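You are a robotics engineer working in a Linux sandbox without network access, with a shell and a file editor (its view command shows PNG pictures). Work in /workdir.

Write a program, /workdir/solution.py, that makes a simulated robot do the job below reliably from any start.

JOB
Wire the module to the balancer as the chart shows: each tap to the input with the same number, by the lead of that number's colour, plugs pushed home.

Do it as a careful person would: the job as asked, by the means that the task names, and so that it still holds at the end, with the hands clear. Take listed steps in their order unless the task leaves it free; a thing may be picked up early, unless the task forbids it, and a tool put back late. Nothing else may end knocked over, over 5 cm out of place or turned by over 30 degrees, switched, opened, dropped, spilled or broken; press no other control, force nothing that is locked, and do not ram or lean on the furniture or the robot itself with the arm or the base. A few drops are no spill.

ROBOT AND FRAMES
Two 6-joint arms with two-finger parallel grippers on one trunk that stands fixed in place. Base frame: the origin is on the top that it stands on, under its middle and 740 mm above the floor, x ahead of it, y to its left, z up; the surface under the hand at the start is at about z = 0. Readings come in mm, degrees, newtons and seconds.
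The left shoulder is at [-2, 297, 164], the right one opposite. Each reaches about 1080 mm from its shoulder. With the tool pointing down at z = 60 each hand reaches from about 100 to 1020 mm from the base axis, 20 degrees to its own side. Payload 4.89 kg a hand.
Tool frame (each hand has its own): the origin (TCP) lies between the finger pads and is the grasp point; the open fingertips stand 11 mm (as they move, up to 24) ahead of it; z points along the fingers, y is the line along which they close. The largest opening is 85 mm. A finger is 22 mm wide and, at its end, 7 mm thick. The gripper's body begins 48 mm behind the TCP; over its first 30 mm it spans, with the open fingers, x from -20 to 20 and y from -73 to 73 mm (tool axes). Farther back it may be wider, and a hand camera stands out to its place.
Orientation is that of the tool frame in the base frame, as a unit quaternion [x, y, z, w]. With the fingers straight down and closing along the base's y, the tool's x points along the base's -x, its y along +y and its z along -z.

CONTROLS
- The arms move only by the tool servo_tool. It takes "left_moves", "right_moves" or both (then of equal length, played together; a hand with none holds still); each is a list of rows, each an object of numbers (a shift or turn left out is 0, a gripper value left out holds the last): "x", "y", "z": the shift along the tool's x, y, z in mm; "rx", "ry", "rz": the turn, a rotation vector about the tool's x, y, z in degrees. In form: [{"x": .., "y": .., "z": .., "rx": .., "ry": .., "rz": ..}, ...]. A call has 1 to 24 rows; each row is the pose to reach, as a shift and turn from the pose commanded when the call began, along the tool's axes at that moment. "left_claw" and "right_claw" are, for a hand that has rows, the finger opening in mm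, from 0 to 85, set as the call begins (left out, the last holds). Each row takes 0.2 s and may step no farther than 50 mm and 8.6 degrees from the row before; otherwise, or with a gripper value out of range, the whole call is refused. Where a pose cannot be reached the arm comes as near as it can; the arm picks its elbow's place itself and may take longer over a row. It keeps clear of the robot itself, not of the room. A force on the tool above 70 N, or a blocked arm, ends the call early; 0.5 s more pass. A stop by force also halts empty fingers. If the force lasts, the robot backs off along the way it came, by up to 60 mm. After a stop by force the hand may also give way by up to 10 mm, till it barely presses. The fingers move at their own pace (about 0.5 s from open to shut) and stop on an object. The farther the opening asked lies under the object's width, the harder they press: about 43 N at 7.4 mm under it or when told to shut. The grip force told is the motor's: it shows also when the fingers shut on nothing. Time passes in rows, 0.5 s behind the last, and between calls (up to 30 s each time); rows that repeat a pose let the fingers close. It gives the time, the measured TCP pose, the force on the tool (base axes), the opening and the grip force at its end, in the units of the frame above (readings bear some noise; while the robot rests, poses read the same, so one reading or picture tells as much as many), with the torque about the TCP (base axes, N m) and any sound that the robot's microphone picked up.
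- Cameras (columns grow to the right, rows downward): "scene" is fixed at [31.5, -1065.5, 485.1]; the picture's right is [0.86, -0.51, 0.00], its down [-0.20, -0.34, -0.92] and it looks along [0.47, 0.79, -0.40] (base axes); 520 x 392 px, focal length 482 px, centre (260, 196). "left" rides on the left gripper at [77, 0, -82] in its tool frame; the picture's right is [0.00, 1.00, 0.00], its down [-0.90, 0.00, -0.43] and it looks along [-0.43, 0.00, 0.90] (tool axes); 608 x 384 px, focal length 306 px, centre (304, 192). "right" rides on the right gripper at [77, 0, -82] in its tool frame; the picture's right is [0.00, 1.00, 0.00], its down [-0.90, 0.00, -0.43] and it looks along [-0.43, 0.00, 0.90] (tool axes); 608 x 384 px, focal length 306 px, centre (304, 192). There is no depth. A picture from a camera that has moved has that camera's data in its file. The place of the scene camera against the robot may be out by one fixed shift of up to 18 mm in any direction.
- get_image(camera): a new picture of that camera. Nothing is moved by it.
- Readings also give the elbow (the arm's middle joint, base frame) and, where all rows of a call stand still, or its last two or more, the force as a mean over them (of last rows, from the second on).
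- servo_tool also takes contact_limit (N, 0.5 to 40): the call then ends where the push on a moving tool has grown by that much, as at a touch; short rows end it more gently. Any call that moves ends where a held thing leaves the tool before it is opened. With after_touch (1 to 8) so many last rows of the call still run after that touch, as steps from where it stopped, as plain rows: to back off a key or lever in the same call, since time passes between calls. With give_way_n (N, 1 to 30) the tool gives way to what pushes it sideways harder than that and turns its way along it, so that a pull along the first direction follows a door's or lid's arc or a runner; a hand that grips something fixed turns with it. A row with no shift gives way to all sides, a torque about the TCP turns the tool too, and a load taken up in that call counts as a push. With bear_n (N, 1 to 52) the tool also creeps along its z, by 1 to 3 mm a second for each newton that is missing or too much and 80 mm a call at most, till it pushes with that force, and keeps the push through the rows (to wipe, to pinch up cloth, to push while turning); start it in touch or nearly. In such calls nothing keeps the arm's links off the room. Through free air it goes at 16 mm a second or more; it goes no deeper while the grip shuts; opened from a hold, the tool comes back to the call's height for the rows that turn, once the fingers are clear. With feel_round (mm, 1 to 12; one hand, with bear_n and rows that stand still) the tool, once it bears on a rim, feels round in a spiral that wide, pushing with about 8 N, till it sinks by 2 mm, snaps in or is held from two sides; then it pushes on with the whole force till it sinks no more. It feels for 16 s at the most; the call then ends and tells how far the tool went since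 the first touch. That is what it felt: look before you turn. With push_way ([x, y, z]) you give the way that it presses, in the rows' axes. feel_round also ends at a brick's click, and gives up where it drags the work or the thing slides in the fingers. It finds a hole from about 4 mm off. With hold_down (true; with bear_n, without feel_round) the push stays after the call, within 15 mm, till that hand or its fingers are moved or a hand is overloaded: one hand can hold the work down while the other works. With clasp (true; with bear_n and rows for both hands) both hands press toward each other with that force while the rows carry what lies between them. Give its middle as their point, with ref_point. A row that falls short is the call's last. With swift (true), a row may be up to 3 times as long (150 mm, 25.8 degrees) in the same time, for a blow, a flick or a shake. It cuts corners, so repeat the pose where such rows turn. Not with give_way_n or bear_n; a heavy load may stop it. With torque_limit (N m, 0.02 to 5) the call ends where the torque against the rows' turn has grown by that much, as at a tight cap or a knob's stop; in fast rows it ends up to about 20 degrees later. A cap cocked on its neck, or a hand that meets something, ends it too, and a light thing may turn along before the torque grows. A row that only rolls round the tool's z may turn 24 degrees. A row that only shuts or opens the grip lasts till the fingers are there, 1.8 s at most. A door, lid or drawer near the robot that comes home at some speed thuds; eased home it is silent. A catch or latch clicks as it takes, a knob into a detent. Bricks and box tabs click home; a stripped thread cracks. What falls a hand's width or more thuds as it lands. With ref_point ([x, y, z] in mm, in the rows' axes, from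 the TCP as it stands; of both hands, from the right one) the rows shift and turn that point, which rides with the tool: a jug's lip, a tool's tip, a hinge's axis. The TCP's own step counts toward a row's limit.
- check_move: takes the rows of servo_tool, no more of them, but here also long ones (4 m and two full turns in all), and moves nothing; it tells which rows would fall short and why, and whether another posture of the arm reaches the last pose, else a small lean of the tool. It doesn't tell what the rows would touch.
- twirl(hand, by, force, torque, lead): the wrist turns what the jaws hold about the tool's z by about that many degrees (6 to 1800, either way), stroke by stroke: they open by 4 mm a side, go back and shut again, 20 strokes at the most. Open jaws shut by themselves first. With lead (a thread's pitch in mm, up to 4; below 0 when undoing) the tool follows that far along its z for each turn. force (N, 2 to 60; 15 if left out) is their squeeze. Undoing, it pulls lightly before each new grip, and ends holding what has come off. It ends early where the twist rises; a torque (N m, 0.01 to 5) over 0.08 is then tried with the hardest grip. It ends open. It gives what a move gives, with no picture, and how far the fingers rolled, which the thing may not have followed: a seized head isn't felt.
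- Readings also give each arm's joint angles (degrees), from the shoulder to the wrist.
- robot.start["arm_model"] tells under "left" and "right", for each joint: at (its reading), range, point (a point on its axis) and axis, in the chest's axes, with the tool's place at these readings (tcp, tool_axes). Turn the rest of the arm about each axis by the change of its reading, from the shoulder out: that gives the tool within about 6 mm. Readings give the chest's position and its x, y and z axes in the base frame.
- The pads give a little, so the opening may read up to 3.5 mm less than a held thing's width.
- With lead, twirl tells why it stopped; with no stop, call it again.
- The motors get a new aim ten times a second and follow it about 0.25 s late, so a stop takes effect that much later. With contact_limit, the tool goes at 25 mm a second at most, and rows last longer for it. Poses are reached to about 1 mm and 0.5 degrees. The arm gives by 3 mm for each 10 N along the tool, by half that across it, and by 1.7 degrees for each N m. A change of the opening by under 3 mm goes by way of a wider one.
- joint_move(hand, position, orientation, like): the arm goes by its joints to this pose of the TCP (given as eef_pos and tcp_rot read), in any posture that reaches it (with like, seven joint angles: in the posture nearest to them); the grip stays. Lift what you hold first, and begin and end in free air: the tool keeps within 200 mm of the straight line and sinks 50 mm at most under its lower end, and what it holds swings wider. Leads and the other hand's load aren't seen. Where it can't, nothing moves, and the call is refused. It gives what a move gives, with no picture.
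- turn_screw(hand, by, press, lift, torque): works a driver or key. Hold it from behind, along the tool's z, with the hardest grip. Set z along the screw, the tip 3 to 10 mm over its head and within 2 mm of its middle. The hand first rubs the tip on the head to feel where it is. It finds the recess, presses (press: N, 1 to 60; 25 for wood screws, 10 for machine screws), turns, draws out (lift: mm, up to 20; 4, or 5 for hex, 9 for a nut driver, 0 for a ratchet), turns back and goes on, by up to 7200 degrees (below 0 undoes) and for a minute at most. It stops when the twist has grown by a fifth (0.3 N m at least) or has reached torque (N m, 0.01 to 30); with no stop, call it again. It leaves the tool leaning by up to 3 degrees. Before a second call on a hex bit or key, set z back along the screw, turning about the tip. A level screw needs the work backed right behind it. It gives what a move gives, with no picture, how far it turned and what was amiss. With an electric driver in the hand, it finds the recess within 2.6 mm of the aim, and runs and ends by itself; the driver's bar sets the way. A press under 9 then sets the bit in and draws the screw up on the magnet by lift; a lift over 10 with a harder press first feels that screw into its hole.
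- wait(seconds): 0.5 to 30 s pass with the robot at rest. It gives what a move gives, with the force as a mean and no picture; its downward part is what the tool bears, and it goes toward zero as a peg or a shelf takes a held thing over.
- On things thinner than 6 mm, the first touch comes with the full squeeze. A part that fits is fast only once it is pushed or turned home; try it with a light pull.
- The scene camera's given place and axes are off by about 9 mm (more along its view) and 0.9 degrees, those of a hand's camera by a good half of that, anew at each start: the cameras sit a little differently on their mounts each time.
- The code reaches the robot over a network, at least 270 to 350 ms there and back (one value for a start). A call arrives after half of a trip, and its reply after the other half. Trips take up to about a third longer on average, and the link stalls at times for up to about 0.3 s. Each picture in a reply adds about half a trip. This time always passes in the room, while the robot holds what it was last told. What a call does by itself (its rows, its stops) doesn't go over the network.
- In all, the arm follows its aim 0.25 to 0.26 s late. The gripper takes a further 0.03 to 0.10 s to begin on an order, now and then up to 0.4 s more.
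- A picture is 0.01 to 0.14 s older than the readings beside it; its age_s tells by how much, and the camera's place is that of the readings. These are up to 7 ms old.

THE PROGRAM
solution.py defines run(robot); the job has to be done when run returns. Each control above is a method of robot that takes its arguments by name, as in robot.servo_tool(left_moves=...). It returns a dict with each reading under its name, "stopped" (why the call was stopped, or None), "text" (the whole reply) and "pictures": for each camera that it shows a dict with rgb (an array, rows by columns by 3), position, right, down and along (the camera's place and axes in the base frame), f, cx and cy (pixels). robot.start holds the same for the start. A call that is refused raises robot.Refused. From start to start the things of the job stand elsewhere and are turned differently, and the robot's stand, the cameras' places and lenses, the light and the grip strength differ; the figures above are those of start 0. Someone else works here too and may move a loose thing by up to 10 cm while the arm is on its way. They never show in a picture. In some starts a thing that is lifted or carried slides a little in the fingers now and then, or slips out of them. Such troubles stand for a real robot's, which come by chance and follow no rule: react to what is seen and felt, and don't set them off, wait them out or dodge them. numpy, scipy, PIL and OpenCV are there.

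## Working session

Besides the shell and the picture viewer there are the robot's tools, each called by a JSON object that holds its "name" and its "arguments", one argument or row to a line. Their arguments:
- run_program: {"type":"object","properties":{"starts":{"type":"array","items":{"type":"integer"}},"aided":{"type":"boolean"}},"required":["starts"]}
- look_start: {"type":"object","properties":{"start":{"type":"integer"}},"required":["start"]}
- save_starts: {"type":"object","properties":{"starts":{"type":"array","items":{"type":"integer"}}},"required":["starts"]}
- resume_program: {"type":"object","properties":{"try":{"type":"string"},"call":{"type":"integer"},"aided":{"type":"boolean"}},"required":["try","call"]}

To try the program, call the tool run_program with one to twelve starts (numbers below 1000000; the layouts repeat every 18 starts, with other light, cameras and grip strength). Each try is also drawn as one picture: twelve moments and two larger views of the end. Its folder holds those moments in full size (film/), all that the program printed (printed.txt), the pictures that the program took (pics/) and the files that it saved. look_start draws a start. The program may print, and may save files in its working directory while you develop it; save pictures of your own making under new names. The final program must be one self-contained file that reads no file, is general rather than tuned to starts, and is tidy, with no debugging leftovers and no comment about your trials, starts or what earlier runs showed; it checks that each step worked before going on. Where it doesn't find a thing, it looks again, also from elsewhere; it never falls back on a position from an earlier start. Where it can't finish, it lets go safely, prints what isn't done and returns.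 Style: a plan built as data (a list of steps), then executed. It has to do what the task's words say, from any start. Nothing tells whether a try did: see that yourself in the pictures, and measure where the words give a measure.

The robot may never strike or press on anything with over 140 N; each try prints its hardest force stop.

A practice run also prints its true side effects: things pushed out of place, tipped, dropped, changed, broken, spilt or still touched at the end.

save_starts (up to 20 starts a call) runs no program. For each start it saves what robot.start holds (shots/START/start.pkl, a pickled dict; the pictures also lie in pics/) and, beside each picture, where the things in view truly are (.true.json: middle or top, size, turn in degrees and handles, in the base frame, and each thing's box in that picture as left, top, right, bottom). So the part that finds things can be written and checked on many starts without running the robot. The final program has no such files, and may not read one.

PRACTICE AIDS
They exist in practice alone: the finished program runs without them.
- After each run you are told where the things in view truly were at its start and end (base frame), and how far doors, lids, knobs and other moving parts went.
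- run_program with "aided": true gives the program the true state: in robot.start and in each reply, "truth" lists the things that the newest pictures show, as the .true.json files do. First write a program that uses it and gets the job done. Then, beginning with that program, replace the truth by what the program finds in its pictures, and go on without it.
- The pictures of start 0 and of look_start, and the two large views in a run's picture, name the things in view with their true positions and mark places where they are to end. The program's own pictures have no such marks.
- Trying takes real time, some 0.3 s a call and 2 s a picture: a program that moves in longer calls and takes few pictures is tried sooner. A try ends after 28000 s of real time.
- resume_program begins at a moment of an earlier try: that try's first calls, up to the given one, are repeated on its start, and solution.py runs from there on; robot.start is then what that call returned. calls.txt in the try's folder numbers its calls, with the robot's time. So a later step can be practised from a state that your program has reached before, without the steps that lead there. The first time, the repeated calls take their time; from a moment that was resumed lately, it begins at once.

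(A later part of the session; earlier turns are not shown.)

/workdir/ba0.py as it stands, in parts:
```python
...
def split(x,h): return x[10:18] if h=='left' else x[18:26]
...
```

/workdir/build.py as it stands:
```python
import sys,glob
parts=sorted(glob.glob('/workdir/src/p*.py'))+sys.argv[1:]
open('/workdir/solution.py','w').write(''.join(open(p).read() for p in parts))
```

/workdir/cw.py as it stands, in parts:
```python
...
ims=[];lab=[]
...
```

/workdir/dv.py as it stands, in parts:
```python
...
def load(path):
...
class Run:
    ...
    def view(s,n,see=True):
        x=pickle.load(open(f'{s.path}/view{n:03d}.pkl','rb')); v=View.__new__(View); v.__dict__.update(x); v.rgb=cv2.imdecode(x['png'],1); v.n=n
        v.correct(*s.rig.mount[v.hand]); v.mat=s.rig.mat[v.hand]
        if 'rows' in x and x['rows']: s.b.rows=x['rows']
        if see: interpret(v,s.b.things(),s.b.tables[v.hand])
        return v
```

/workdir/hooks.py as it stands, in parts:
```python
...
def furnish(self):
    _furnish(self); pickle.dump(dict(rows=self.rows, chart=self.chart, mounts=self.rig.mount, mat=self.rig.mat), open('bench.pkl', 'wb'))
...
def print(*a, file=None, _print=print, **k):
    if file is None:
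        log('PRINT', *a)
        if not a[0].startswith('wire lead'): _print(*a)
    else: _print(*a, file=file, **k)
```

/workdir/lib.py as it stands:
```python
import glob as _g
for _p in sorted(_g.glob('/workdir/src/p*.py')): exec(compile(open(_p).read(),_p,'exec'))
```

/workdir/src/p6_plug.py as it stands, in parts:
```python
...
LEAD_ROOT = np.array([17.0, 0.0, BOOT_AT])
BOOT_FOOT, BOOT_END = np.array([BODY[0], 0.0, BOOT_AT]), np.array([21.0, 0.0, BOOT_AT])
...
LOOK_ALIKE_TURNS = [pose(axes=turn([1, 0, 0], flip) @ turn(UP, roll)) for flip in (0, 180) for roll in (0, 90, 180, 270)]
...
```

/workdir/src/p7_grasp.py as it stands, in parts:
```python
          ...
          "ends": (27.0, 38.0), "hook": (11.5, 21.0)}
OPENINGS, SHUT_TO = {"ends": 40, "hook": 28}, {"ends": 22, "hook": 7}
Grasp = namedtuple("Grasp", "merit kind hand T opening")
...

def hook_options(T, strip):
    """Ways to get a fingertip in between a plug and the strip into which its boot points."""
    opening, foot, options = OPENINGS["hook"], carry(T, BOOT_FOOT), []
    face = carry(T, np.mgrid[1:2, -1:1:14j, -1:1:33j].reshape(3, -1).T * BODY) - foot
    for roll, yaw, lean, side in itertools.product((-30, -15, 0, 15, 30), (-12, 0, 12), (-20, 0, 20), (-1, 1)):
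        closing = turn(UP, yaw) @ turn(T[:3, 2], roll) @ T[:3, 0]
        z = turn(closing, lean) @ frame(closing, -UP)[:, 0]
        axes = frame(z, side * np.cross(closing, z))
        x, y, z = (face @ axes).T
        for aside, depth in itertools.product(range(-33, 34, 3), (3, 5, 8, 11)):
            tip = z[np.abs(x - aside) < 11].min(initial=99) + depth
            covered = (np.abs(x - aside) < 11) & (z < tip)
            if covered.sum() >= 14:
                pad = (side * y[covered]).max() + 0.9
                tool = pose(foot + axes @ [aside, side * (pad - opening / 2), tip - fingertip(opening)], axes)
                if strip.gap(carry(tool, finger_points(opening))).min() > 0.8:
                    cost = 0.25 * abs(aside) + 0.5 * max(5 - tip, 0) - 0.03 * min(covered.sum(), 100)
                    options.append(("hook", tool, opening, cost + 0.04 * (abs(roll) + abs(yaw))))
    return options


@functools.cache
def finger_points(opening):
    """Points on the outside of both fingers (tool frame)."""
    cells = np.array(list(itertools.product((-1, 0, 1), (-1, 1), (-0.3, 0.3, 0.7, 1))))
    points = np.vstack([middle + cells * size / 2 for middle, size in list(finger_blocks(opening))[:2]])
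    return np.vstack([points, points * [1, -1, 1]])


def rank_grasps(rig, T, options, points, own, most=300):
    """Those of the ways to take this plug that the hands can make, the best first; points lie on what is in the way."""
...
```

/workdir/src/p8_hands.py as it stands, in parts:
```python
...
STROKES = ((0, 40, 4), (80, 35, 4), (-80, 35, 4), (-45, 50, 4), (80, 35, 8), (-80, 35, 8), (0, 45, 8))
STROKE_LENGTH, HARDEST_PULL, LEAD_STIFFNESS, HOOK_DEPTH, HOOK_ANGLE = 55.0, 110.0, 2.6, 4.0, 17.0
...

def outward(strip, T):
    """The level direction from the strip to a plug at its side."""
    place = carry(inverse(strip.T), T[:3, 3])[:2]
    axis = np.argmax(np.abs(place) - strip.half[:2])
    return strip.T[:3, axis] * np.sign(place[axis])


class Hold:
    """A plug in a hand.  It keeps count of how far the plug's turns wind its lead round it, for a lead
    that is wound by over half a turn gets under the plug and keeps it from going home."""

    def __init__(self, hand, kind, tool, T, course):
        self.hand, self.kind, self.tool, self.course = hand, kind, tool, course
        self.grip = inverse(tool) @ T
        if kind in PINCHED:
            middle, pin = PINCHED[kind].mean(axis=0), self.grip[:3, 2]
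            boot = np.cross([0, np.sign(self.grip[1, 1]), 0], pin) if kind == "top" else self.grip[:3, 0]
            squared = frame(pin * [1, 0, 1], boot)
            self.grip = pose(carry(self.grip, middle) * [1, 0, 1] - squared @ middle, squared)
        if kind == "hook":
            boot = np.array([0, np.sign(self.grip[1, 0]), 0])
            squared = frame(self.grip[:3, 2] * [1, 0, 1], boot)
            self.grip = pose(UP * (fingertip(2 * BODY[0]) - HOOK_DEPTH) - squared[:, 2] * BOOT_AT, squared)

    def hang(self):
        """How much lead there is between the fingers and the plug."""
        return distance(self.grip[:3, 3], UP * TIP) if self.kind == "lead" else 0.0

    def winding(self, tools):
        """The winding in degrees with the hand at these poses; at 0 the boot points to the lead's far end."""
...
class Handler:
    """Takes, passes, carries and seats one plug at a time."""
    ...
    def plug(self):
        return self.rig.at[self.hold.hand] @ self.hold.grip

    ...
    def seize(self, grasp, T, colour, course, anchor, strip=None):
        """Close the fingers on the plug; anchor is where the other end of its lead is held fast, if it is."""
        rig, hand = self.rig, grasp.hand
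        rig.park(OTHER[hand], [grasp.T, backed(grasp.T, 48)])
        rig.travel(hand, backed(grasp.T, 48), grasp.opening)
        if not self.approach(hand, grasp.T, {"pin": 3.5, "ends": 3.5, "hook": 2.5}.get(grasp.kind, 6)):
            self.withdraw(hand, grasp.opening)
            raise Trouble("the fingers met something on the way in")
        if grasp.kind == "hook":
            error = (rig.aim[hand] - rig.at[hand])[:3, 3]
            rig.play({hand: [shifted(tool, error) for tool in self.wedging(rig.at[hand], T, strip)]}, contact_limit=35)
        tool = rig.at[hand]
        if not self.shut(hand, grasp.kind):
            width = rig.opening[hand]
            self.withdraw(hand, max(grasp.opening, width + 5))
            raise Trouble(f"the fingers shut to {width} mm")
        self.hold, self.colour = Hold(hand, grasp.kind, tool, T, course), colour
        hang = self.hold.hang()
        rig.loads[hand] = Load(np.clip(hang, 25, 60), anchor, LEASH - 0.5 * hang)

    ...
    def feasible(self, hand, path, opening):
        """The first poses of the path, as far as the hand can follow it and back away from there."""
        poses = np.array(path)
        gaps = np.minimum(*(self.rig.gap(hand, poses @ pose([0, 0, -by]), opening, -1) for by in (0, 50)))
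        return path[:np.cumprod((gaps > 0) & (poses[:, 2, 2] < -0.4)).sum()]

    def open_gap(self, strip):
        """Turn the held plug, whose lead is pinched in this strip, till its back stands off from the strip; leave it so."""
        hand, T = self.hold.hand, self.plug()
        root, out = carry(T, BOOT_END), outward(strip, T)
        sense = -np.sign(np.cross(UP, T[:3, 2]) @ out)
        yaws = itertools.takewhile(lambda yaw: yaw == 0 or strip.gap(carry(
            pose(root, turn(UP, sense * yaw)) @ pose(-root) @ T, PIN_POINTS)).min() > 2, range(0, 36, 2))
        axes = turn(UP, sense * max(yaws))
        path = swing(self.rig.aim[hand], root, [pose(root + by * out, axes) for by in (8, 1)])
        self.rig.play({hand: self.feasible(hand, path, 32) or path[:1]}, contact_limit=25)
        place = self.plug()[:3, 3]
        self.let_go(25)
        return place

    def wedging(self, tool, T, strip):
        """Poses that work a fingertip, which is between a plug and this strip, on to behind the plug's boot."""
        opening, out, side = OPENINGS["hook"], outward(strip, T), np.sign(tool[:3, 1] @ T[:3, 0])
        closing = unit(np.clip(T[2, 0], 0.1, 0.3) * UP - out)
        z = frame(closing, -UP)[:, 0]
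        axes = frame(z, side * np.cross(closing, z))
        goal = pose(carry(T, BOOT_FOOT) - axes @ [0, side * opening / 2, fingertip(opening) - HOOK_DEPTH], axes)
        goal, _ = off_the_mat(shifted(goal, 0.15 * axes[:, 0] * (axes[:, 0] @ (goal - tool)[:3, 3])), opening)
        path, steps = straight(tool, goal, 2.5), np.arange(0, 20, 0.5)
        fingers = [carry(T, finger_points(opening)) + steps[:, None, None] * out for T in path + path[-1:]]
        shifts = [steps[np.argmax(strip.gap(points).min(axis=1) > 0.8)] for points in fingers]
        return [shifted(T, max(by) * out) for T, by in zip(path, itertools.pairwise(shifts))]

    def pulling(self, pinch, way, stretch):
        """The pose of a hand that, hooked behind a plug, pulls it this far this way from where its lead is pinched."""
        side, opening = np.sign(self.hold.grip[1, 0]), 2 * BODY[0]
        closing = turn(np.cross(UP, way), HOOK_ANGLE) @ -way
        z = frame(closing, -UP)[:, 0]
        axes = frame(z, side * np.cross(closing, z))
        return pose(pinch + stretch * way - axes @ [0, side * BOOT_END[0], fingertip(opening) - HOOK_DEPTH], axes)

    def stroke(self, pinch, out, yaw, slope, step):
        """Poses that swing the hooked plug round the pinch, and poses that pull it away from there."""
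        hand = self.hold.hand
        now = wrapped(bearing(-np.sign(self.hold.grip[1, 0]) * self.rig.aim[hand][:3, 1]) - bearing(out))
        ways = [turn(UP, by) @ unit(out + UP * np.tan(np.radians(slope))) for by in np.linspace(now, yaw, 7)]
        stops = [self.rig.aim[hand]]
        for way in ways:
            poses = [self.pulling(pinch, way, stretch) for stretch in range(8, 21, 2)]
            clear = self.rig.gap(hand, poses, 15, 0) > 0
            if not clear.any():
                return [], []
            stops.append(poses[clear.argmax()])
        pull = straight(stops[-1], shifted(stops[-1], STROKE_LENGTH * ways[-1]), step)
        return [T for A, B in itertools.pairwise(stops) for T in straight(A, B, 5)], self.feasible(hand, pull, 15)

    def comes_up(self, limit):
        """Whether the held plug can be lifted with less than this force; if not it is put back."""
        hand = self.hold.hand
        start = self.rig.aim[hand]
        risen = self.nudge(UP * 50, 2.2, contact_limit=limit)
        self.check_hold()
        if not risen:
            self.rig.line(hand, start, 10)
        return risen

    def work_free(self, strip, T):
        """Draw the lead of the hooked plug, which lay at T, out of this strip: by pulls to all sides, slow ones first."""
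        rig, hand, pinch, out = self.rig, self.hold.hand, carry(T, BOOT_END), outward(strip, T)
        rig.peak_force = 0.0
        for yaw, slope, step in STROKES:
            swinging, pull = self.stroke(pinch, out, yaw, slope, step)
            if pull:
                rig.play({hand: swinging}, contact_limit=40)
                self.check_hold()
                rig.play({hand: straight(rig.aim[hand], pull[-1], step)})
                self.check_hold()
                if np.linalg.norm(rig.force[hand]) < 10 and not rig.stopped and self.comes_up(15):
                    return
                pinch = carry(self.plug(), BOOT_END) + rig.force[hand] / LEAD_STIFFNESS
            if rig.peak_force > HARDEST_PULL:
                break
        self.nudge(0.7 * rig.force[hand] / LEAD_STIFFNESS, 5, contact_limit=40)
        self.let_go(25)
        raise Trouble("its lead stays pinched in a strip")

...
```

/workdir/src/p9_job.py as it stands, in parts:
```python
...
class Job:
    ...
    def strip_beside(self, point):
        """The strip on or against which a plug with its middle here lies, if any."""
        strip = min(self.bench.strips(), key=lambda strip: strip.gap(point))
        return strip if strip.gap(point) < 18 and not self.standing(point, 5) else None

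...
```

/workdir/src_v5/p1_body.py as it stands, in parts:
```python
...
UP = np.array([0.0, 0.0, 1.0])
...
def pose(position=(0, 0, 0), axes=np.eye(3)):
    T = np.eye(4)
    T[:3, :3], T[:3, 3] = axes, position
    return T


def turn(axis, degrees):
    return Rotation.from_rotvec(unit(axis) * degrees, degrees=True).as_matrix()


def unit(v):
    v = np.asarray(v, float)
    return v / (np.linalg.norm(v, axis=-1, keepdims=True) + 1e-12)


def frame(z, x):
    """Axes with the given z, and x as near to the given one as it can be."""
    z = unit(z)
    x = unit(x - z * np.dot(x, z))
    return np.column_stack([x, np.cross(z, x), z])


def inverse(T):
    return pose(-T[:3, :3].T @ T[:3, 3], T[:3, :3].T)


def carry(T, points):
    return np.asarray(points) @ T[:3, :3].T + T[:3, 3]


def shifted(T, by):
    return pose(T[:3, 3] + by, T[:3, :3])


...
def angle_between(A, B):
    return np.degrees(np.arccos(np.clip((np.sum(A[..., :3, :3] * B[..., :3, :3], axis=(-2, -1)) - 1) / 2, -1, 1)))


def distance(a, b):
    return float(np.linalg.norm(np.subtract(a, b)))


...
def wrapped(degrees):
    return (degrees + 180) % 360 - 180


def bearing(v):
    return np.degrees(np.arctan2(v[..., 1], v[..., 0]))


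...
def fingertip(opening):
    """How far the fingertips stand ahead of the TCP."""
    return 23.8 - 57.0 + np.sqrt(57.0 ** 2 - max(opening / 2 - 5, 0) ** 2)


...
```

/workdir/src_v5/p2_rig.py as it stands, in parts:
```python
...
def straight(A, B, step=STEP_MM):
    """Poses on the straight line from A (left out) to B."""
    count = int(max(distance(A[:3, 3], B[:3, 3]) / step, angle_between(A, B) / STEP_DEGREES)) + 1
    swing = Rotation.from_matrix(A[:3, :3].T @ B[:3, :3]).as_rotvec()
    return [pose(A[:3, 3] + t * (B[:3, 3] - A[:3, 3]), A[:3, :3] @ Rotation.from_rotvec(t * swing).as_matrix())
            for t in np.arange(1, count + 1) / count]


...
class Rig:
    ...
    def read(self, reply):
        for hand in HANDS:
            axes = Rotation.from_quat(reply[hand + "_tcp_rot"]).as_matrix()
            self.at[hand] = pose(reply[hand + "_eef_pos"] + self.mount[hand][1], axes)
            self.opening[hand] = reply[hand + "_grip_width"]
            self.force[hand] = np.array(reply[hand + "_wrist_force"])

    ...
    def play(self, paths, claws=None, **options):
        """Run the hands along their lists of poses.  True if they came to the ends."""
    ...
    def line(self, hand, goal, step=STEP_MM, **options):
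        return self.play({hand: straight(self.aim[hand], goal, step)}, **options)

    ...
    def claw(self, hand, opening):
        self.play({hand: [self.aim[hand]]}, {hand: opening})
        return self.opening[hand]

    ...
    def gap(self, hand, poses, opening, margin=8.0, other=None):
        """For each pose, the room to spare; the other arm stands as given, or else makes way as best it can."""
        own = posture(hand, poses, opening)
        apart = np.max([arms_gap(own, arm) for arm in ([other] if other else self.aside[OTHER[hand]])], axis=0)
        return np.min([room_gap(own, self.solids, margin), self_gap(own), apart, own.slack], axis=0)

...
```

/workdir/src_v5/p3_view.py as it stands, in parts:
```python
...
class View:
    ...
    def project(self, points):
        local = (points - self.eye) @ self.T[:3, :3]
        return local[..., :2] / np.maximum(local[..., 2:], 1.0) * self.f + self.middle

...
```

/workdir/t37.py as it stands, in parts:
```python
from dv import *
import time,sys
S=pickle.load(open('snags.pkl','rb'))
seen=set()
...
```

{"name": "run_program", "arguments": {
  "starts": [0,4]
}}

```text
start 0: the program ran to its end; ended at 106 s after 66 calls; force stops 0; side effects: none; picture: runs/028_start0/film.png
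truly, at the start (base frame, mm): black lead middle [334.0, 79.0, 18.0]; black plug middle [503.0, 103.0, 31.0], turned 148.0 degrees; brown lead middle [420.0, 208.0, 4.0]; brown plug middle [539.0, 188.0, 9.0], turned -52.0 degrees; brown plug middle [284.0, 283.0, 7.0], turned -123.0 degrees; red lead middle [399.0, 62.0, 18.0]; red plug middle [532.0, 24.0, 14.0], turned 133.0 degrees; red plug middle [260.0, 17.0, 31.0], turned 90.0 degrees; orange lead middle [432.0, 62.0, 18.0]; orange plug middle [531.0, 49.0, 8.0], turned -34.0 degrees; orange plug middle [260.0, 59.0, 31.0], turned 90.0 degrees; yellow lead middle [348.0, -516.0, 15.0]; yellow plug middle [480.0, -459.0, 31.0], turned 90.0 degrees; yellow plug middle [204.0, -484.0, 8.0], turned -16.0 degrees; green lead middle [520.0, -397.0, 21.0]; green plug middle [650.0, -441.0, 7.0], turned -64.0 degrees
truly, at the end (base frame, mm): black lead middle [334.0, 79.0, 18.0]; black plug middle [503.0, 103.0, 31.0], turned 148.0 degrees; black plug middle [214.0, 115.0, 7.0], turned -129.0 degrees; brown lead middle [420.0, 208.0, 4.0]; brown plug middle [539.0, 188.0, 9.0], turned -52.0 degrees; red lead middle [399.0, 62.0, 18.0]; red plug middle [532.0, 24.0, 14.0], turned 133.0 degrees; red plug middle [260.0, 17.0, 31.0], turned 90.0 degrees; orange lead middle [432.0, 62.0, 18.0]; orange plug middle [531.0, 49.0, 8.0], turned -34.0 degrees; yellow lead middle [348.0, -516.0, 15.0]; yellow plug middle [480.0, -459.0, 31.0], turned 90.0 degrees; yellow plug middle [204.0, -484.0, 8.0], turned -16.0 degrees; green lead middle [520.0, -397.0, 21.0]; green plug middle [650.0, -441.0, 7.0], turned -64.0 degrees; green plug middle [401.0, -360.0, 7.0], turned -138.0 degrees
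box [ 270.9 -198.7   27.5] [ 40.  139.   27.5]
y [(2.1, 7.7, 2.6), (4.3, 7.8, 1.8), (8.0, 13.6, 1.4), (11.2, 14.5, 2.5), (13.6, 14.5, 0.2), (19.3, 14.6, 1.8), (22.3, 14.7, 0.2), (27.8, 14.7, 2.1)]
x [(2.2, 12.2, 1.5), (12.6, 12.3, 0.8)]

start 4: the program ran to its end; ended at 111 s after 73 calls; force stops 0; side effects: none; picture: runs/028_start4/film.png
truly, at the start (base frame, mm): black lead middle [414.0, 538.0, 16.0]; black plug middle [574.0, 490.0, 7.0], turned 168.0 degrees; black plug middle [260.0, 501.0, 31.0], turned 90.0 degrees; brown lead middle [428.0, 659.0, 3.0]; brown plug middle [280.0, 611.0, 7.0], turned 36.0 degrees; red lead middle [272.0, 398.0, 16.0]; red plug middle [391.0, 423.0, 7.0], turned -114.0 degrees; red plug middle [172.0, 283.0, 7.0], turned 37.0 degrees; orange lead middle [395.0, 516.0, 14.0]; orange plug middle [539.0, 469.0, 8.0], turned 171.0 degrees; orange plug middle [260.0, 459.0, 31.0], turned 90.0 degrees; yellow lead middle [294.0, -65.0, 27.0]; yellow plug middle [480.0, -59.0, 31.0], turned 90.0 degrees; yellow plug middle [187.0, -48.0, 7.0], turned -34.0 degrees; green lead middle [233.0, 30.0, 17.0]; green plug middle [327.0, 31.0, 7.0], turned -47.0 degrees
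truly, at the end (base frame, mm): black lead middle [414.0, 538.0, 16.0]; black plug middle [574.0, 490.0, 7.0], turned 168.0 degrees; black plug middle [260.0, 501.0, 31.0], turned 90.0 degrees; brown lead middle [428.0, 659.0, 3.0]; brown plug middle [536.0, 564.0, 7.0], turned 100.0 degrees; red lead middle [272.0, 398.0, 16.0]; red plug middle [391.0, 423.0, 7.0], turned -114.0 degrees; red plug middle [172.0, 283.0, 7.0], turned 37.0 degrees; orange lead middle [395.0, 516.0, 14.0]; orange plug middle [539.0, 469.0, 8.0], turned 171.0 degrees; orange plug middle [260.0, 459.0, 31.0], turned 90.0 degrees; yellow lead middle [294.0, -65.0, 27.0]; yellow plug middle [480.0, -59.0, 31.0], turned 90.0 degrees; yellow plug middle [187.0, -48.0, 7.0], turned -34.0 degrees; green lead middle [233.0, 30.0, 17.0]; green plug middle [327.0, 31.0, 7.0], turned -47.0 degrees
box [270.5 199.6  27.5] [ 40.  139.   27.5]
y [(-1.3, -0.1, -0.1), (5.0, 7.8, 0.9), (8.2, 13.3, 1.1), (10.2, 13.7, 1.2), (14.8, 14.2, 0.4), (17.5, 13.9, 1.8), (22.2, 14.3, 0.4), (27.2, 14.3, 1.1)]
x [(3.8, 12.0, 0.3), (11.5, 11.8, 1.2)]
```

```bash
cd /workdir && python3 build.py && time python3 t37.py
```

```text
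17_start1 green 14 [-34.   6.  15.] hook r -8 z [ 0.3 -0.  -1. ] foot -12 -11 room 2.9 n 8 root moved [-14.   2.  -2.] strokes [14, 10, 14, 14] 2.0s
17_start37 green 14 [-35.   6.  15.] hook r -9 z [ 0.2  0.4 -0.9] foot -3 -19 room 3.5 n 13 root moved [-14.   4.  -2.] strokes [14, 9, 13, 14] 1.3s
17_start2 yellow 14 [-32.   9.  10.] ends r 15 z [-0.4 -0.1 -0.9] foot -19 15 room 5.8 0.6s
17_start38 yellow 14 [-33.   9.  10.] ends r 15 z [-0.4 -0.2 -0.9] foot -20 14 room 6.2 0.6s
17_start3 white 14 [-30. -47.  10.] ends r 1 z [-0.4  0.1 -0.9] foot 19 15 room 3.8 0.8s
17_start3 yellow 40 [-34.  31.  11.] hook r -3 z [ 0.1 -0.4 -0.9] foot -18 2 room 1.9 n 4 root moved [-10.   4.  -2.] strokes [14, 14, 0, 14] 1.3s
17_start21 white 14 [-31. -47.  10.] ends r 1 z [-0.4  0.1 -0.9] foot 19 15 room 4.0 0.7s
17_start21 yellow 40 [-34.  31.  11.] hook r -3 z [ 0.3 -0.4 -0.9] foot -15 2 room 1.7 n 4 root moved [-10.   4.  -2.] strokes [14, 14, 0, 14] 1.0s
17_start5 white 15 [-32. -33.  11.] ends l -7 z [ 0.6 -0.2 -0.8] foot -11 -5 room 2.4 0.5s
17_start23 white 14 [-32. -33.  11.] ends l -6 z [ 0.6 -0.2 -0.8] foot -11 -5 room 2.7 0.4s
17_start9 blue 14 [ 30. -46.  11.] ends r 3 z [ 0.4  0.1 -0.9] foot 20 11 room 6.2 0.5s
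17_start45 blue 14 [ 30. -46.  12.] ends r 3 z [ 0.4  0.1 -0.9] foot 20 11 room 6.4 0.4s
15_start8 black 155 [36. 38. 20.] hook l -2 z [-0.4 -0.  -0.9] foot -0 -5 room 2.5 n 3 root moved [14. -2.  1.] strokes [14, 14, 0, 14] 1.1s
15_start12 green 145 [-32.  79.  15.] hook r -6 z [ 0.6  0.  -0.8] foot -6 -7 room 2.4 n 5 root moved [-17.   5.  -2.] strokes [14, 14, 0, 11] 1.0s
24_start2 yellow 21 [-33.   9.  12.] ends r 14 z [-0.4  0.  -0.9] foot -20 13 room 1.9 0.4s
24_start2 yellow 26 [-32.   9.  13.] ends r 14 z [-0.2  0.2 -1. ] foot -21 9 room 5.2 0.7s
24_start2 yellow 46 [-32.   8.  15.] ends r 13 z [-0.2  0.1 -1. ] foot -21 11 room 3.6 0.8s
24_start5 white 22 [-33. -31.  12.] ends r -15 z [-0.1 -0.3 -0.9] foot -21 5 room 5.9 0.8s
24_start5 white 52 [-33. -31.  12.] ends r -15 z [-0.1 -0.4 -0.9] foot -21 4 room 5.0 0.7s
24_start5 white 84 [-33. -31.  20.] hook r -2 z [-0.3 -0.3 -0.9] foot -18 4 room 1.3 n 6 root moved [-7.  5.  3.] strokes [9, 14, 0, 0] 0.9s
24_start9 blue 23 [ 32. -44.  25.] hook r -1 z [ 0.  0. -1.] foot 0 -6 room 2.9 n 6 root moved [15.  0.  4.] strokes [14, 14, 14, 14] 1.3s
24_start9 blue 28 [ 18. -39.  35.] hook r 1 z [ 0.3  0.2 -0.9] foot -6 -1 room 3.3 n 9 root moved [-1.  5. 11.] strokes [14, 14, 14, 14] 1.1s
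24_start9 blue 33 [ 17. -39.  35.] hook r -4 z [ 0.4  0.4 -0.9] foot -9 -3 room 2.1 n 12 root moved [-3.  5. 12.] strokes [14, 14, 14, 14] 1.0s
24_start3 white 21 [-27. -47.  28.] hook r -2 z [-0.2  0.  -1. ] foot 0 -4 room 1.8 n 7 root moved [-11.  -1.   9.] strokes [14, 9, 14, 14] 1.0s
24_start3 white 54 [-30. -42.  33.] hook r 4 z [ 0.1 -0.  -1. ] foot -0 1 room 2.6 n 2 root moved [-11.   2.   5.] strokes [14, 11, 14, 14] 1.9s
24_start3 yellow 74 [-34.  32.  12.] hook r -1 z [ 0.1 -0.4 -0.9] foot -12 2 room 1.0 n 4 root moved [-10.   3.  -2.] strokes [14, 14, 0, 14] 0.7s
24_start8 black 30 [37. 38. 21.] hook l -3 z [-0.3  0.  -0.9] foot 0 -7 room 3.2 n 4 root moved [12. -3.  2.] strokes [14, 14, 0, 14] 1.1s
24_start8 black 35 [28. 35. 40.] hook l -1 z [-0.4 -0.6 -0.7] foot -12 5 room 5.7 n 14 root moved [-0. -6. 10.] strokes [14, 14, 0, 14] 1.7s
24_start1 green 45 [-36.   1.  18.] hook r -5 z [ 0.2  0.3 -0.9] foot 0 -15 room 3.5 n 9 root moved [-12.   2.  -2.] strokes [14, 9, 14, 14] 1.8s
real	0m39.061s
user	0m38.157s
sys	0m1.031s
```

```bash
cd /workdir && cat > t38.py <<'E'
from dv import *
S=pickle.load(open('snags.pkl','rb'))
for name,colour,T,points,own,rows,ns in S:
    if name.startswith('024') or int(name.split('start')[1])>18: continue
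    r=Run(name); r.b.rows=rows; r.b.furnish()
    job=Job.__new__(Job); job.rig,job.bench=r.rig,r.b
    strip=job.strip_beside(T[:3,3]); T=min((T @ roll for roll in LOOK_ALIKE_TURNS[:4]), key=lambda T: max(strip.gap(carry(T, LEAD_ROOT)), 5))
    out=outward(strip,T); F=pose(strip.T[:3,3]*[1,1,0]+21*out, frame(UP,out)); L=inverse(F)@T
    top=np.sign(L[2,1])
    print(name[4:],colour,'pin',np.round(L[:3,2],2),'boot',np.round(L[:3,0],2),'pivot',np.round(carry(L,BOOT_END)),'top edge (gap,z) at back/mid/foot/front',[tuple(np.round(carry(L,[7.5,top*6.5,z])[[0,2]],1).tolist()) for z in (-16,-3,8,16)])
E
python3 t38.py; diff src_v4/p8_hands.py src/p8_hands.py | grep '^<' | head -120
```

```text
start1 green pin [-0.15 -0.89 -0.42] boot [-0.96  0.04  0.27] pivot [ -8. -12.  18.] top edge (gap,z) at back/mid/foot/front [(10.2, 29.6), (8.2, 24.1), (6.5, 19.5), (5.3, 16.1)]
start2 yellow pin [-0.15  0.98  0.1 ] boot [-0.93 -0.17  0.34] pivot [-10.  -5.  18.] top edge (gap,z) at back/mid/foot/front [(8.7, 17.0), (6.7, 18.3), (5.1, 19.3), (3.9, 20.1)]
start3 white pin [ 0.05 -0.99  0.1 ] boot [-0.9  -0.    0.43] pivot [-9. 39. 20.] top edge (gap,z) at back/mid/foot/front [(4.4, 17.1), (5.1, 18.5), (5.7, 19.6), (6.1, 20.4)]
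start3 yellow pin [0.34 0.9  0.29] boot [-0.93  0.27  0.24] pivot [ -4. -18.  19.] top edge (gap,z) at back/mid/foot/front [(1.7, 14.5), (6.1, 18.3), (9.9, 21.4), (12.6, 23.8)]
start5 white pin [0.18 0.98 0.09] boot [-0.96  0.16  0.22] pivot [-8. 44. 16.] top edge (gap,z) at back/mid/foot/front [(2.2, 17.5), (4.6, 18.7), (6.6, 19.6), (8.0, 20.3)]
start9 blue pin [ 0.03 -1.   -0.09] boot [-0.95 -0.06  0.3 ] pivot [-11. -55.  17.] top edge (gap,z) at back/mid/foot/front [(3.4, 21.2), (3.8, 20.0), (4.2, 19.1), (4.4, 18.4)]
start8 black pin [-0.13 -0.94 -0.32] boot [-0.99  0.15 -0.04] pivot [-7. 34. 17.] top edge (gap,z) at back/mid/foot/front [(8.8, 31.3), (7.1, 27.1), (5.7, 23.6), (4.6, 21.0)]
start12 green pin [-0.4  -0.92 -0.05] boot [-0.9   0.38  0.24] pivot [-11. -79.  20.] top edge (gap,z) at back/mid/foot/front [(12.2, 23.9), (7.0, 23.3), (2.6, 22.8), (-0.6, 22.4)]
< STROKES, STROKE_LENGTH, HARDEST_PULL = ((14, 4), (22, 4), (14, 7), (26, 7), (20, 10)), 68.0, 115.0
<         return low < self.rig.claw(hand, 0) < high
<     def seize(self, grasp, T, colour, course, anchor):
<         if not self.approach(hand, grasp.T, {"pin": 3.5, "sides": 3.0}.get(grasp.kind, 6)):
<     def mounting(self, hand, tool, T, strip):
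<         """Poses that swing a plug, held at T, round the root of its lead and onto the strip; and the degrees left over."""
<         root, boot = carry(T, LEAD_ROOT), T[:3, 0]
<         goal = carry(strip.T, np.clip(carry(inverse(strip.T), root), [-16, -80, 7.5], [16, 80, 99]))
<         angle, axis = max(np.degrees(np.arccos(-boot[2])) - 15, 0), np.cross(boot, -UP)
<         path = swing(tool, root, [pose(goal, turn(axis, part * angle)) for part in (0.35, 1)])
<         path = [tool] + self.feasible(hand, path, OPENINGS["ends"])
<         return path, angle - angle_between(tool, path[-1])
< 
<     def squaring(self, hand, tool, T, strip):
<         """Poses that swing a hand which holds a plug at T till its fingers close along the strip, or None."""
<         root, closing, along = carry(T, LEAD_ROOT), tool[:3, 1], strip.T[:3, 1]
<         goal, level = np.maximum(root + UP, [-np.inf, -np.inf, 20]), turn(np.cross(UP, closing), np.degrees(np.arcsin(closing[2])))
<         off = wrapped(2 * (bearing(along) - bearing(closing))) / 2
<         for spare, half_turn in itertools.product((0, 25), (0, 180)):
<             by = off - np.sign(off) * half_turn
<             path = swing(tool, root, [pose(goal, level), pose(goal, turn(UP, by - np.clip(by, -spare, spare)) @ level)])
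<             ends = [shifted(path[-1], way * 30 * along + UP * 8) for way in (-1, 1)]
<             if abs(by) < 130 and len(self.feasible(hand, path + ends, 14)) == len(path) + 2:
<                 return path
<         return None
< 
<     def slacken(self, lowest):
<         """Give way to the lead's pull, but not to below this height."""
<         for _ in range(4):
<             force, height = self.rig.force[self.hold.hand], self.rig.aim[self.hold.hand][2, 3]
<             step = np.maximum(force / 2.2, [-np.inf, -np.inf, lowest - height])
<             if np.linalg.norm(step) < 2.2:
<                 break
<             self.nudge(step, 10)
<     def set_on(self, strip):
<         """Leave the held plug, whose lead is pinched in this strip, on top of it.  Gives its place."""
<         hand = self.hold.hand
<         self.rig.play({hand: self.mounting(hand, self.rig.aim[hand], self.plug(), strip)[0]}, contact_limit=20)
<         place = self.plug()[:3, 3]
<         self.let_go(25)
<         return place
< 
<     def work_free(self, strip, ways):
<         """Draw a lead that is pinched in this strip out of it, by pulling its plug along the strip; slowly at first."""
<         rig, hand = self.rig, self.hold.hand
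<         rig.play({hand: self.squaring(hand, rig.aim[hand], self.plug(), strip) or [rig.aim[hand]]}, contact_limit=25)
<         lowest, rig.peak_force = rig.aim[hand][2, 3], 0.0
<         for way, (slope, step) in itertools.product(ways, STROKES):
<             self.check_hold()
<             self.slacken(lowest)
<             if abs(way @ rig.aim[hand][:3, 1]) < 0.7 or rig.peak_force > HARDEST_PULL:
<             goal = shifted(rig.aim[hand], STROKE_LENGTH * turn(np.cross(way, UP), slope) @ way)
<             rig.play({hand: self.feasible(hand, straight(rig.aim[hand], goal, step), 14) or [rig.aim[hand]]})
<             if self.holds() and np.linalg.norm(rig.force[hand]) < 10 and not rig.stopped and self.comes_up(15):
<                 return
<         self.slacken(lowest)
```

```bash
cd /workdir && grep -n "ways" src_v4/p9_job.py; cp -r src src_v6 && python3 - <<'E'
import re
s=open('src/p7_grasp.py').read()
a=s.index('def hook_options'); b=s.index('@functools.cache\ndef finger_points')
s=s[:a]+'''def outward(strip, T):
    """The level direction from the strip to a plug at its side, and the middle of that side."""
    place = carry(inverse(strip.T), T[:3, 3])[:2]
    axis = np.argmax(np.abs(place) - strip.half[:2])
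    out = strip.T[:3, axis] * np.sign(place[axis])
    return out, strip.T[:3, 3] + strip.half[axis] * out


def ploughing(T, strip, side, stops):
    """Poses of an upright hand whose finger on this side runs along the strip, into which the boot of the plug at T points.

    Each stop tells how far the finger is past the boot, how far it is turned like a plough, and the height of its tip."""
    (out, wall), opening, poses = outward(strip, T), OPENINGS["hook"], []
    sense = np.sign(np.cross(UP, out) @ T[:3, 2])
    for past, yaw, height in stops:
        closing = turn(UP, sense * yaw) @ -out
        middle = carry(T, BOOT_END) * [1, 1, 0] + past * sense * np.cross(UP, out) - opening / 2 * closing
        tool = pose(middle + UP * (height + fingertip(opening)), frame(-UP, side * np.cross(UP, closing)))
        poses.append(shifted(tool, out * (1.5 - ((carry(tool, finger_points(opening)[LOWER_FINGER]) - wall) @ out).min())))
    return poses


def hook_options(T, strip):
    """Places behind a plug from which a finger can plough in between it and the strip."""
    return [("hook", ploughing(T, strip, side, [(past, *PLOUGH[0][1:])])[0], OPENINGS["hook"], -0.1 * past)
            for side in (-1, 1) for past in range(-42, -61, -6)]


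'''+s[b:]
s=s.replace('[LOWER_FINGER]','')
s=s.replace('OPENINGS, SHUT_TO = {"ends": 40, "hook": 28}, {"ends": 22, "hook": 7}','OPENINGS, SHUT_TO = {"ends": 40, "hook": 32}, {"ends": 22, "hook": 7}\nPLOUGH = ((-34, 38, 5.5), (-27, 38, 5.5), (-20, 34, 6), (-13, 24, 7), (-6, 14, 8), (3, 6, 9))')
open('src/p7_grasp.py','w').write(s)

s=open('src/p8_hands.py').read()
a=s.index('def outward'); b=s.index('class Hold:')
s=s[:a]+s[b:]
a=s.index('    def wedging'); b=s.index('    def pulling')
s=s[:a]+'''    def plough(self, hand, T, strip):
        """Run a finger along the strip, in between it and the plug at T, till it is behind the plug's boot."""
        rig, out = self.rig, outward(strip, T)[0]
        side, error = -np.sign(rig.aim[hand][:3, 1] @ out), (rig.aim[hand] - rig.at[hand])[:3, 3]
        stops = [rig.aim[hand]] + [shifted(tool, error) for tool in ploughing(T, strip, side, PLOUGH)]
        rig.play({hand: [tool for A, B in itertools.pairwise(stops) for tool in straight(A, B, 4)]}, contact_limit=40)
        rig.claw(hand, OPENINGS["hook"] - 10)
        rig.line(hand, shifted(rig.aim[hand], -5 * out))

'''+s[b:]
s=s.replace('''            error = (rig.aim[hand] - rig.at[hand])[:3, 3]
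            rig.play({hand: [shifted(tool, error) for tool in self.wedging(rig.at[hand], T, strip)]}, contact_limit=35)
''','''            self.plough(hand, T, strip)
''')
s=s.replace('root, out = carry(T, BOOT_END), outward(strip, T)\n','root, out = carry(T, BOOT_END), outward(strip, T)[0]\n')
s=s.replace('carry(T, BOOT_END), outward(strip, T)\n        rig.peak','carry(T, BOOT_END), outward(strip, T)[0]\n        rig.peak')
s=s.replace('''            squared = frame(self.grip[:3, 2] * [1, 0, 1], boot)
            self.grip = pose(UP * (fingertip''','''            squared = frame(self.grip[:3, 2] * [1, 0, 0], boot)
            self.grip = pose(UP * (fingertip''')
a=s.index('    def stroke'); b=s.index('    def comes_up')
s=s[:a]+'''    def stroke(self, pinch, out, yaw, step):
        """Poses that swing the hooked plug round the pinch to this yaw, and poses that pull it away, as low as they can."""
        hand = self.hold.hand
        now = wrapped(bearing(-np.sign(self.hold.grip[1, 0]) * self.rig.aim[hand][:3, 1]) - bearing(out))

        def first_clear(yaw, places):
            poses = [self.pulling(pinch, turn(UP, yaw) @ unit(out + UP * np.tan(np.radians(slope))), stretch)
                     for slope, stretch in places]
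            return next((T for T, gap in zip(poses, self.rig.gap(hand, poses, 15, 0)) if gap > 0), None)

        stops = [first_clear(by, [(SWING_SLOPE, stretch) for stretch in range(8, 21)]) for by in np.linspace(now, yaw, 7)]
        end = first_clear(yaw, [(slope, STROKE_LENGTH) for slope in range(14, 46, 4)])
        if any(T is None for T in stops + [end]):
            return [], []
        swinging = [T for A, B in itertools.pairwise([self.rig.aim[hand]] + stops) for T in straight(A, B, 5)]
        return swinging, self.feasible(hand, straight(stops[-1], end, step), 15)

'''+s[b:]
s=s.replace('''        for yaw, slope, step in STROKES:
            swinging, pull = self.stroke(pinch, out, yaw, slope, step)''','''        sense = np.sign(np.cross(UP, out) @ (pinch - strip.T[:3, 3]))
        for yaw, step in STROKES:
            swinging, pull = self.stroke(pinch, out, sense * yaw, step)''')
s=re.sub(r'STROKES = .*\nSTROKE_LENGTH.*\n','STROKES = ((86, 4), (86, 4), (0, 4), (-86, 4), (-86, 7), (86, 7), (45, 7))\nSTROKE_LENGTH, SWING_SLOPE, HARDEST_PULL = 66.0, 48.0, 110.0\nLEAD_STIFFNESS, HOOK_DEPTH, HOOK_ANGLE = 2.6, 6.0, 22.0\n',s)
open('src/p8_hands.py','w').write(s)
E
cat > t37.py <<'E'
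from dv import *
import time,sys
S=pickle.load(open('snags.pkl','rb'))
for name,colour,T,points,own,rows,ns in S:
    if name.startswith('024') or int(name.split('start')[1])>18: continue
    r=Run(name); r.b.rows=rows; r.b.furnish(); rig=r.rig; t=time.time()
    job=Job.__new__(Job); job.rig,job.bench=rig,r.b; H=job.handler=Handler(rig,r.b)
    strip=job.strip_beside(T[:3,3]); T=min((T @ roll for roll in LOOK_ALIKE_TURNS[:4]), key=lambda T: max(strip.gap(carry(T, LEAD_ROOT)), 5)); L=inverse(strip.T)@T
    print(name[1:],colour,np.round(L[:3,3]+[0,0,12]),end=' ')
    G=rank_grasps(rig,T,hook_options(T,strip),points,own,60); out,wall=outward(strip,T); pinch=carry(T,BOOT_END)
    if not G: print('none'); continue
    print([(g.hand[0],round(g.merit)) for g in G[:5]])
    for g in G[:2]:
        side=-np.sign(g.T[:3,1]@out); W=ploughing(T,strip,side,PLOUGH); assert angle_between(W[0],g.T)<1
        H.hold=Hold(g.hand,'hook',shifted(W[-1],-5*out),T,None); rig.aim[g.hand]=rig.at[g.hand]=shifted(W[-1],-5*out)
        S_=[H.stroke(pinch,out,y,4) for y in (86,0,-86)]
        print('    gaps',np.round(rig.gap(g.hand,W,32,-1)),'root moved',np.round(carry(H.plug(),BOOT_END)-pinch),'strokes',[(len(a),len(b))+((round(distance(carry(a[-1]@H.hold.grip,BOOT_END),pinch)),round(np.degrees(np.arcsin(unit(carry(b[len(b)//2]@H.hold.grip,BOOT_END)-pinch)[2])))) if b else ()) for a,b in S_])
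E
python3 build.py && python3 t37.py
```

```text
229:    def ways_along(self, lead, strip, point):
261:                ways = self.ways_along(lead, strip, point)
263:                handler.work_free(strip, ways)
17_start1 green [-34.   6.  15.] [('r', -16), ('r', -16), ('l', -18), ('l', -18), ('r', -21)]
    gaps [4. 4. 4. 4. 3. 3.] root moved [-13.   2.  -4.] strokes [(17, 3, 11, 34), (11, 18, 8, 16), (17, 15, 11, 39)]
    gaps [4. 4. 4. 4. 3. 3.] root moved [-13.   2.  -4.] strokes [(17, 17, 11, 21), (11, 18, 8, 16), (17, 15, 11, 39)]
17_start2 yellow [-32.   9.  10.] [('l', -17), ('l', -19), ('l', -26), ('l', -30), ('l', -30)]
    gaps [  4.   4.   4. -20. -41.   3.] root moved [-15.  -2.  -4.] strokes [(0, 0), (0, 0), (0, 0)]
    gaps [  4.   4.   4. -20. -41.   3.] root moved [-15.  -2.  -4.] strokes [(0, 0), (0, 0), (0, 0)]
17_start3 white [-30. -47.  10.] [('r', 0), ('r', 0), ('r', 0), ('r', 0), ('r', -1)]
    gaps [4. 4. 4. 4. 3. 3.] root moved [-15.   2.  -6.] strokes [(18, 2, 8, 30), (12, 18, 8, 16), (18, 18, 8, 16)]
    gaps [4. 4. 4. 4. 3. 3.] root moved [-15.   2.  -6.] strokes [(18, 18, 8, 16), (12, 18, 8, 16), (18, 16, 8, 39)]
17_start3 yellow [-34.  31.  11.] [('l', -6), ('l', -6), ('l', -13), ('l', -13), ('l', -17)]
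    gaps [  4.   4.   4. -75.   3.   3.] root moved [-9. -2. -5.] strokes [(0, 0), (11, 17, 8, 20), (17, 18, 9, 16)]
    gaps [4. 4. 4. 4. 3. 3.] root moved [-9. -2. -5.] strokes [(17, 18, 9, 20), (11, 16, 8, 17), (17, 18, 9, 16)]
17_start5 white [-32. -33.  11.] [('l', -29), ('l', -29), ('l', -29), ('l', -29), ('l', -30)]
    gaps [  4.   4.   4. -32. -29.   3.] root moved [-13.  -2.  -2.] strokes [(0, 0), (11, 15, 9, 43), (17, 17, 12, 21)]
    gaps [4. 4. 4. 4. 3. 3.] root moved [-13.  -2.  -2.] strokes [(17, 15, 12, 39), (11, 15, 9, 43), (17, 17, 12, 21)]
17_start9 blue [ 30. -46.  11.] [('r', -18), ('r', -18), ('r', -28), ('r', -28), ('r', -28)]
    gaps [4. 4. 4. 4. 3. 3.] root moved [16. -2. -3.] strokes [(18, 17, 12, 21), (12, 18, 8, 16), (18, 18, 12, 17)]
    gaps [4. 4. 4. 4. 3. 3.] root moved [16. -2. -3.] strokes [(0, 0), (12, 18, 8, 16), (18, 18, 12, 17)]
15_start8 black [36. 38. 20.] [('l', -1), ('l', -1), ('l', -1), ('l', -1), ('l', -1)]
    gaps [4. 4. 4. 4. 3. 3.] root moved [12. -2. -3.] strokes [(17, 18, 12, 17), (11, 18, 8, 16), (0, 0)]
    gaps [4. 4. 4. 4. 3. 3.] root moved [12. -2. -3.] strokes [(0, 0), (11, 18, 8, 16), (17, 17, 12, 21)]
15_start12 green [-32.  79.  15.] [('r', -2), ('r', -2), ('l', -2), ('l', -2), ('r', -2)]
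    gaps [4. 4. 4. 4. 3. 3.] root moved [-16.   2.  -6.] strokes [(0, 0), (12, 18, 8, 16), (0, 0)]
    gaps [4. 4. 4. 4. 3. 3.] root moved [-16.   2.  -6.] strokes [(0, 0), (12, 18, 8, 16), (0, 0)]
```

```bash
cd /workdir && cat cw.py; cat > t39.py <<'E'
from dv import *
S=pickle.load(open('snags.pkl','rb')); ims=[]
for name,colour,T,points,own,rows,ns in S:
    if name.startswith('024') or int(name.split('start')[1])>18: continue
    r=Run(name); r.b.rows=rows; r.b.furnish()
    job=Job.__new__(Job); job.rig,job.bench=r.rig,r.b
    strip=job.strip_beside(T[:3,3]); T=min((T @ roll for roll in LOOK_ALIKE_TURNS[:4]), key=lambda T: max(strip.gap(carry(T, LEAD_ROOT)), 5))
    vs=[r.view(n) for n in ns]; v=max(vs,key=lambda v: unit(v.eye-T[:3,3])[2]); im=v.rgb.copy()
    im=cv2.resize(im,None,fx=2,fy=2,interpolation=cv2.INTER_CUBIC)
    for W in (ploughing(T,strip,1,[(-42,38,5.5)])[0],ploughing(T,strip,1,PLOUGH)[-1]):
        for s in (-1,1):
            P=carry(W,[[-11,s*16,22],[11,s*16,22],[11,s*23,22],[8,s*29.5,22],[-8,s*29.5,22],[-11,s*23,22]]); cv2.polylines(im,[np.int32(v.project(P)*2)],True,(255,0,255),1)
    c=np.int32(v.project(T[:3,3])*2); im=cv2.copyMakeBorder(im,300,300,300,300,0)[c[1]+300-170:c[1]+300+170,c[0]+300-190:c[0]+300+190].copy()
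    cv2.putText(im,name[4:]+colour,(4,14),0,0.5,(255,255,0),1); ims.append(im)
cv2.imwrite('v/a.png',np.vstack([np.hstack(ims[:4]),np.hstack(ims[4:])])[...,::-1])
E
python3 t39.py 2>&1 | tail -3; grep -n "def \|^class" dv.py
```

```text
"""cw.py COLS MM run:x,y,z:n,n,n ...  crops round a point"""
import sys
from dv import *
ims=[];lab=[]
for a in sys.argv[3:]:
    name,p,ns=a.split(':'); name=name if '_' in name else open('cur').read().strip()+'_start'+name
    r=Run(name); p=np.array([float(x) for x in p.split(',')])
    for n in ns.split(','):
        v=r.view(int(n),False); ims.append(crop(v,v.rgb,p,float(sys.argv[2]),260)[0]); lab.append(f"{name} v{n}")
sheet(ims,'v/a.png',int(sys.argv[1]),1,lab)
3:def load(path):
13:def sheet(ims,out,cols,sc=1,labels=None):
24:def ortho(v,x0,x1,y0,y1,z,res=1.0,grid=50):
35:def draw_box(im,v,b,col=(255,0,255),sc=1):
43:def truth(s):
50:def scatter(sets,xr,yr,size=600,step=(.1,.1)):
62:def bare_rig():
65:def bench_of(d):
76:def groups(d):
81:def crop(v,im,P,mm=45,size=180):
84:def show(v):
89:def from_png(f,hand):
93:def draw_plug(v,T,P=None,mm=40,size=150,im=None):
103:class Run:
104:    def __init__(s,path):
115:    def view(s,n,see=True):
```

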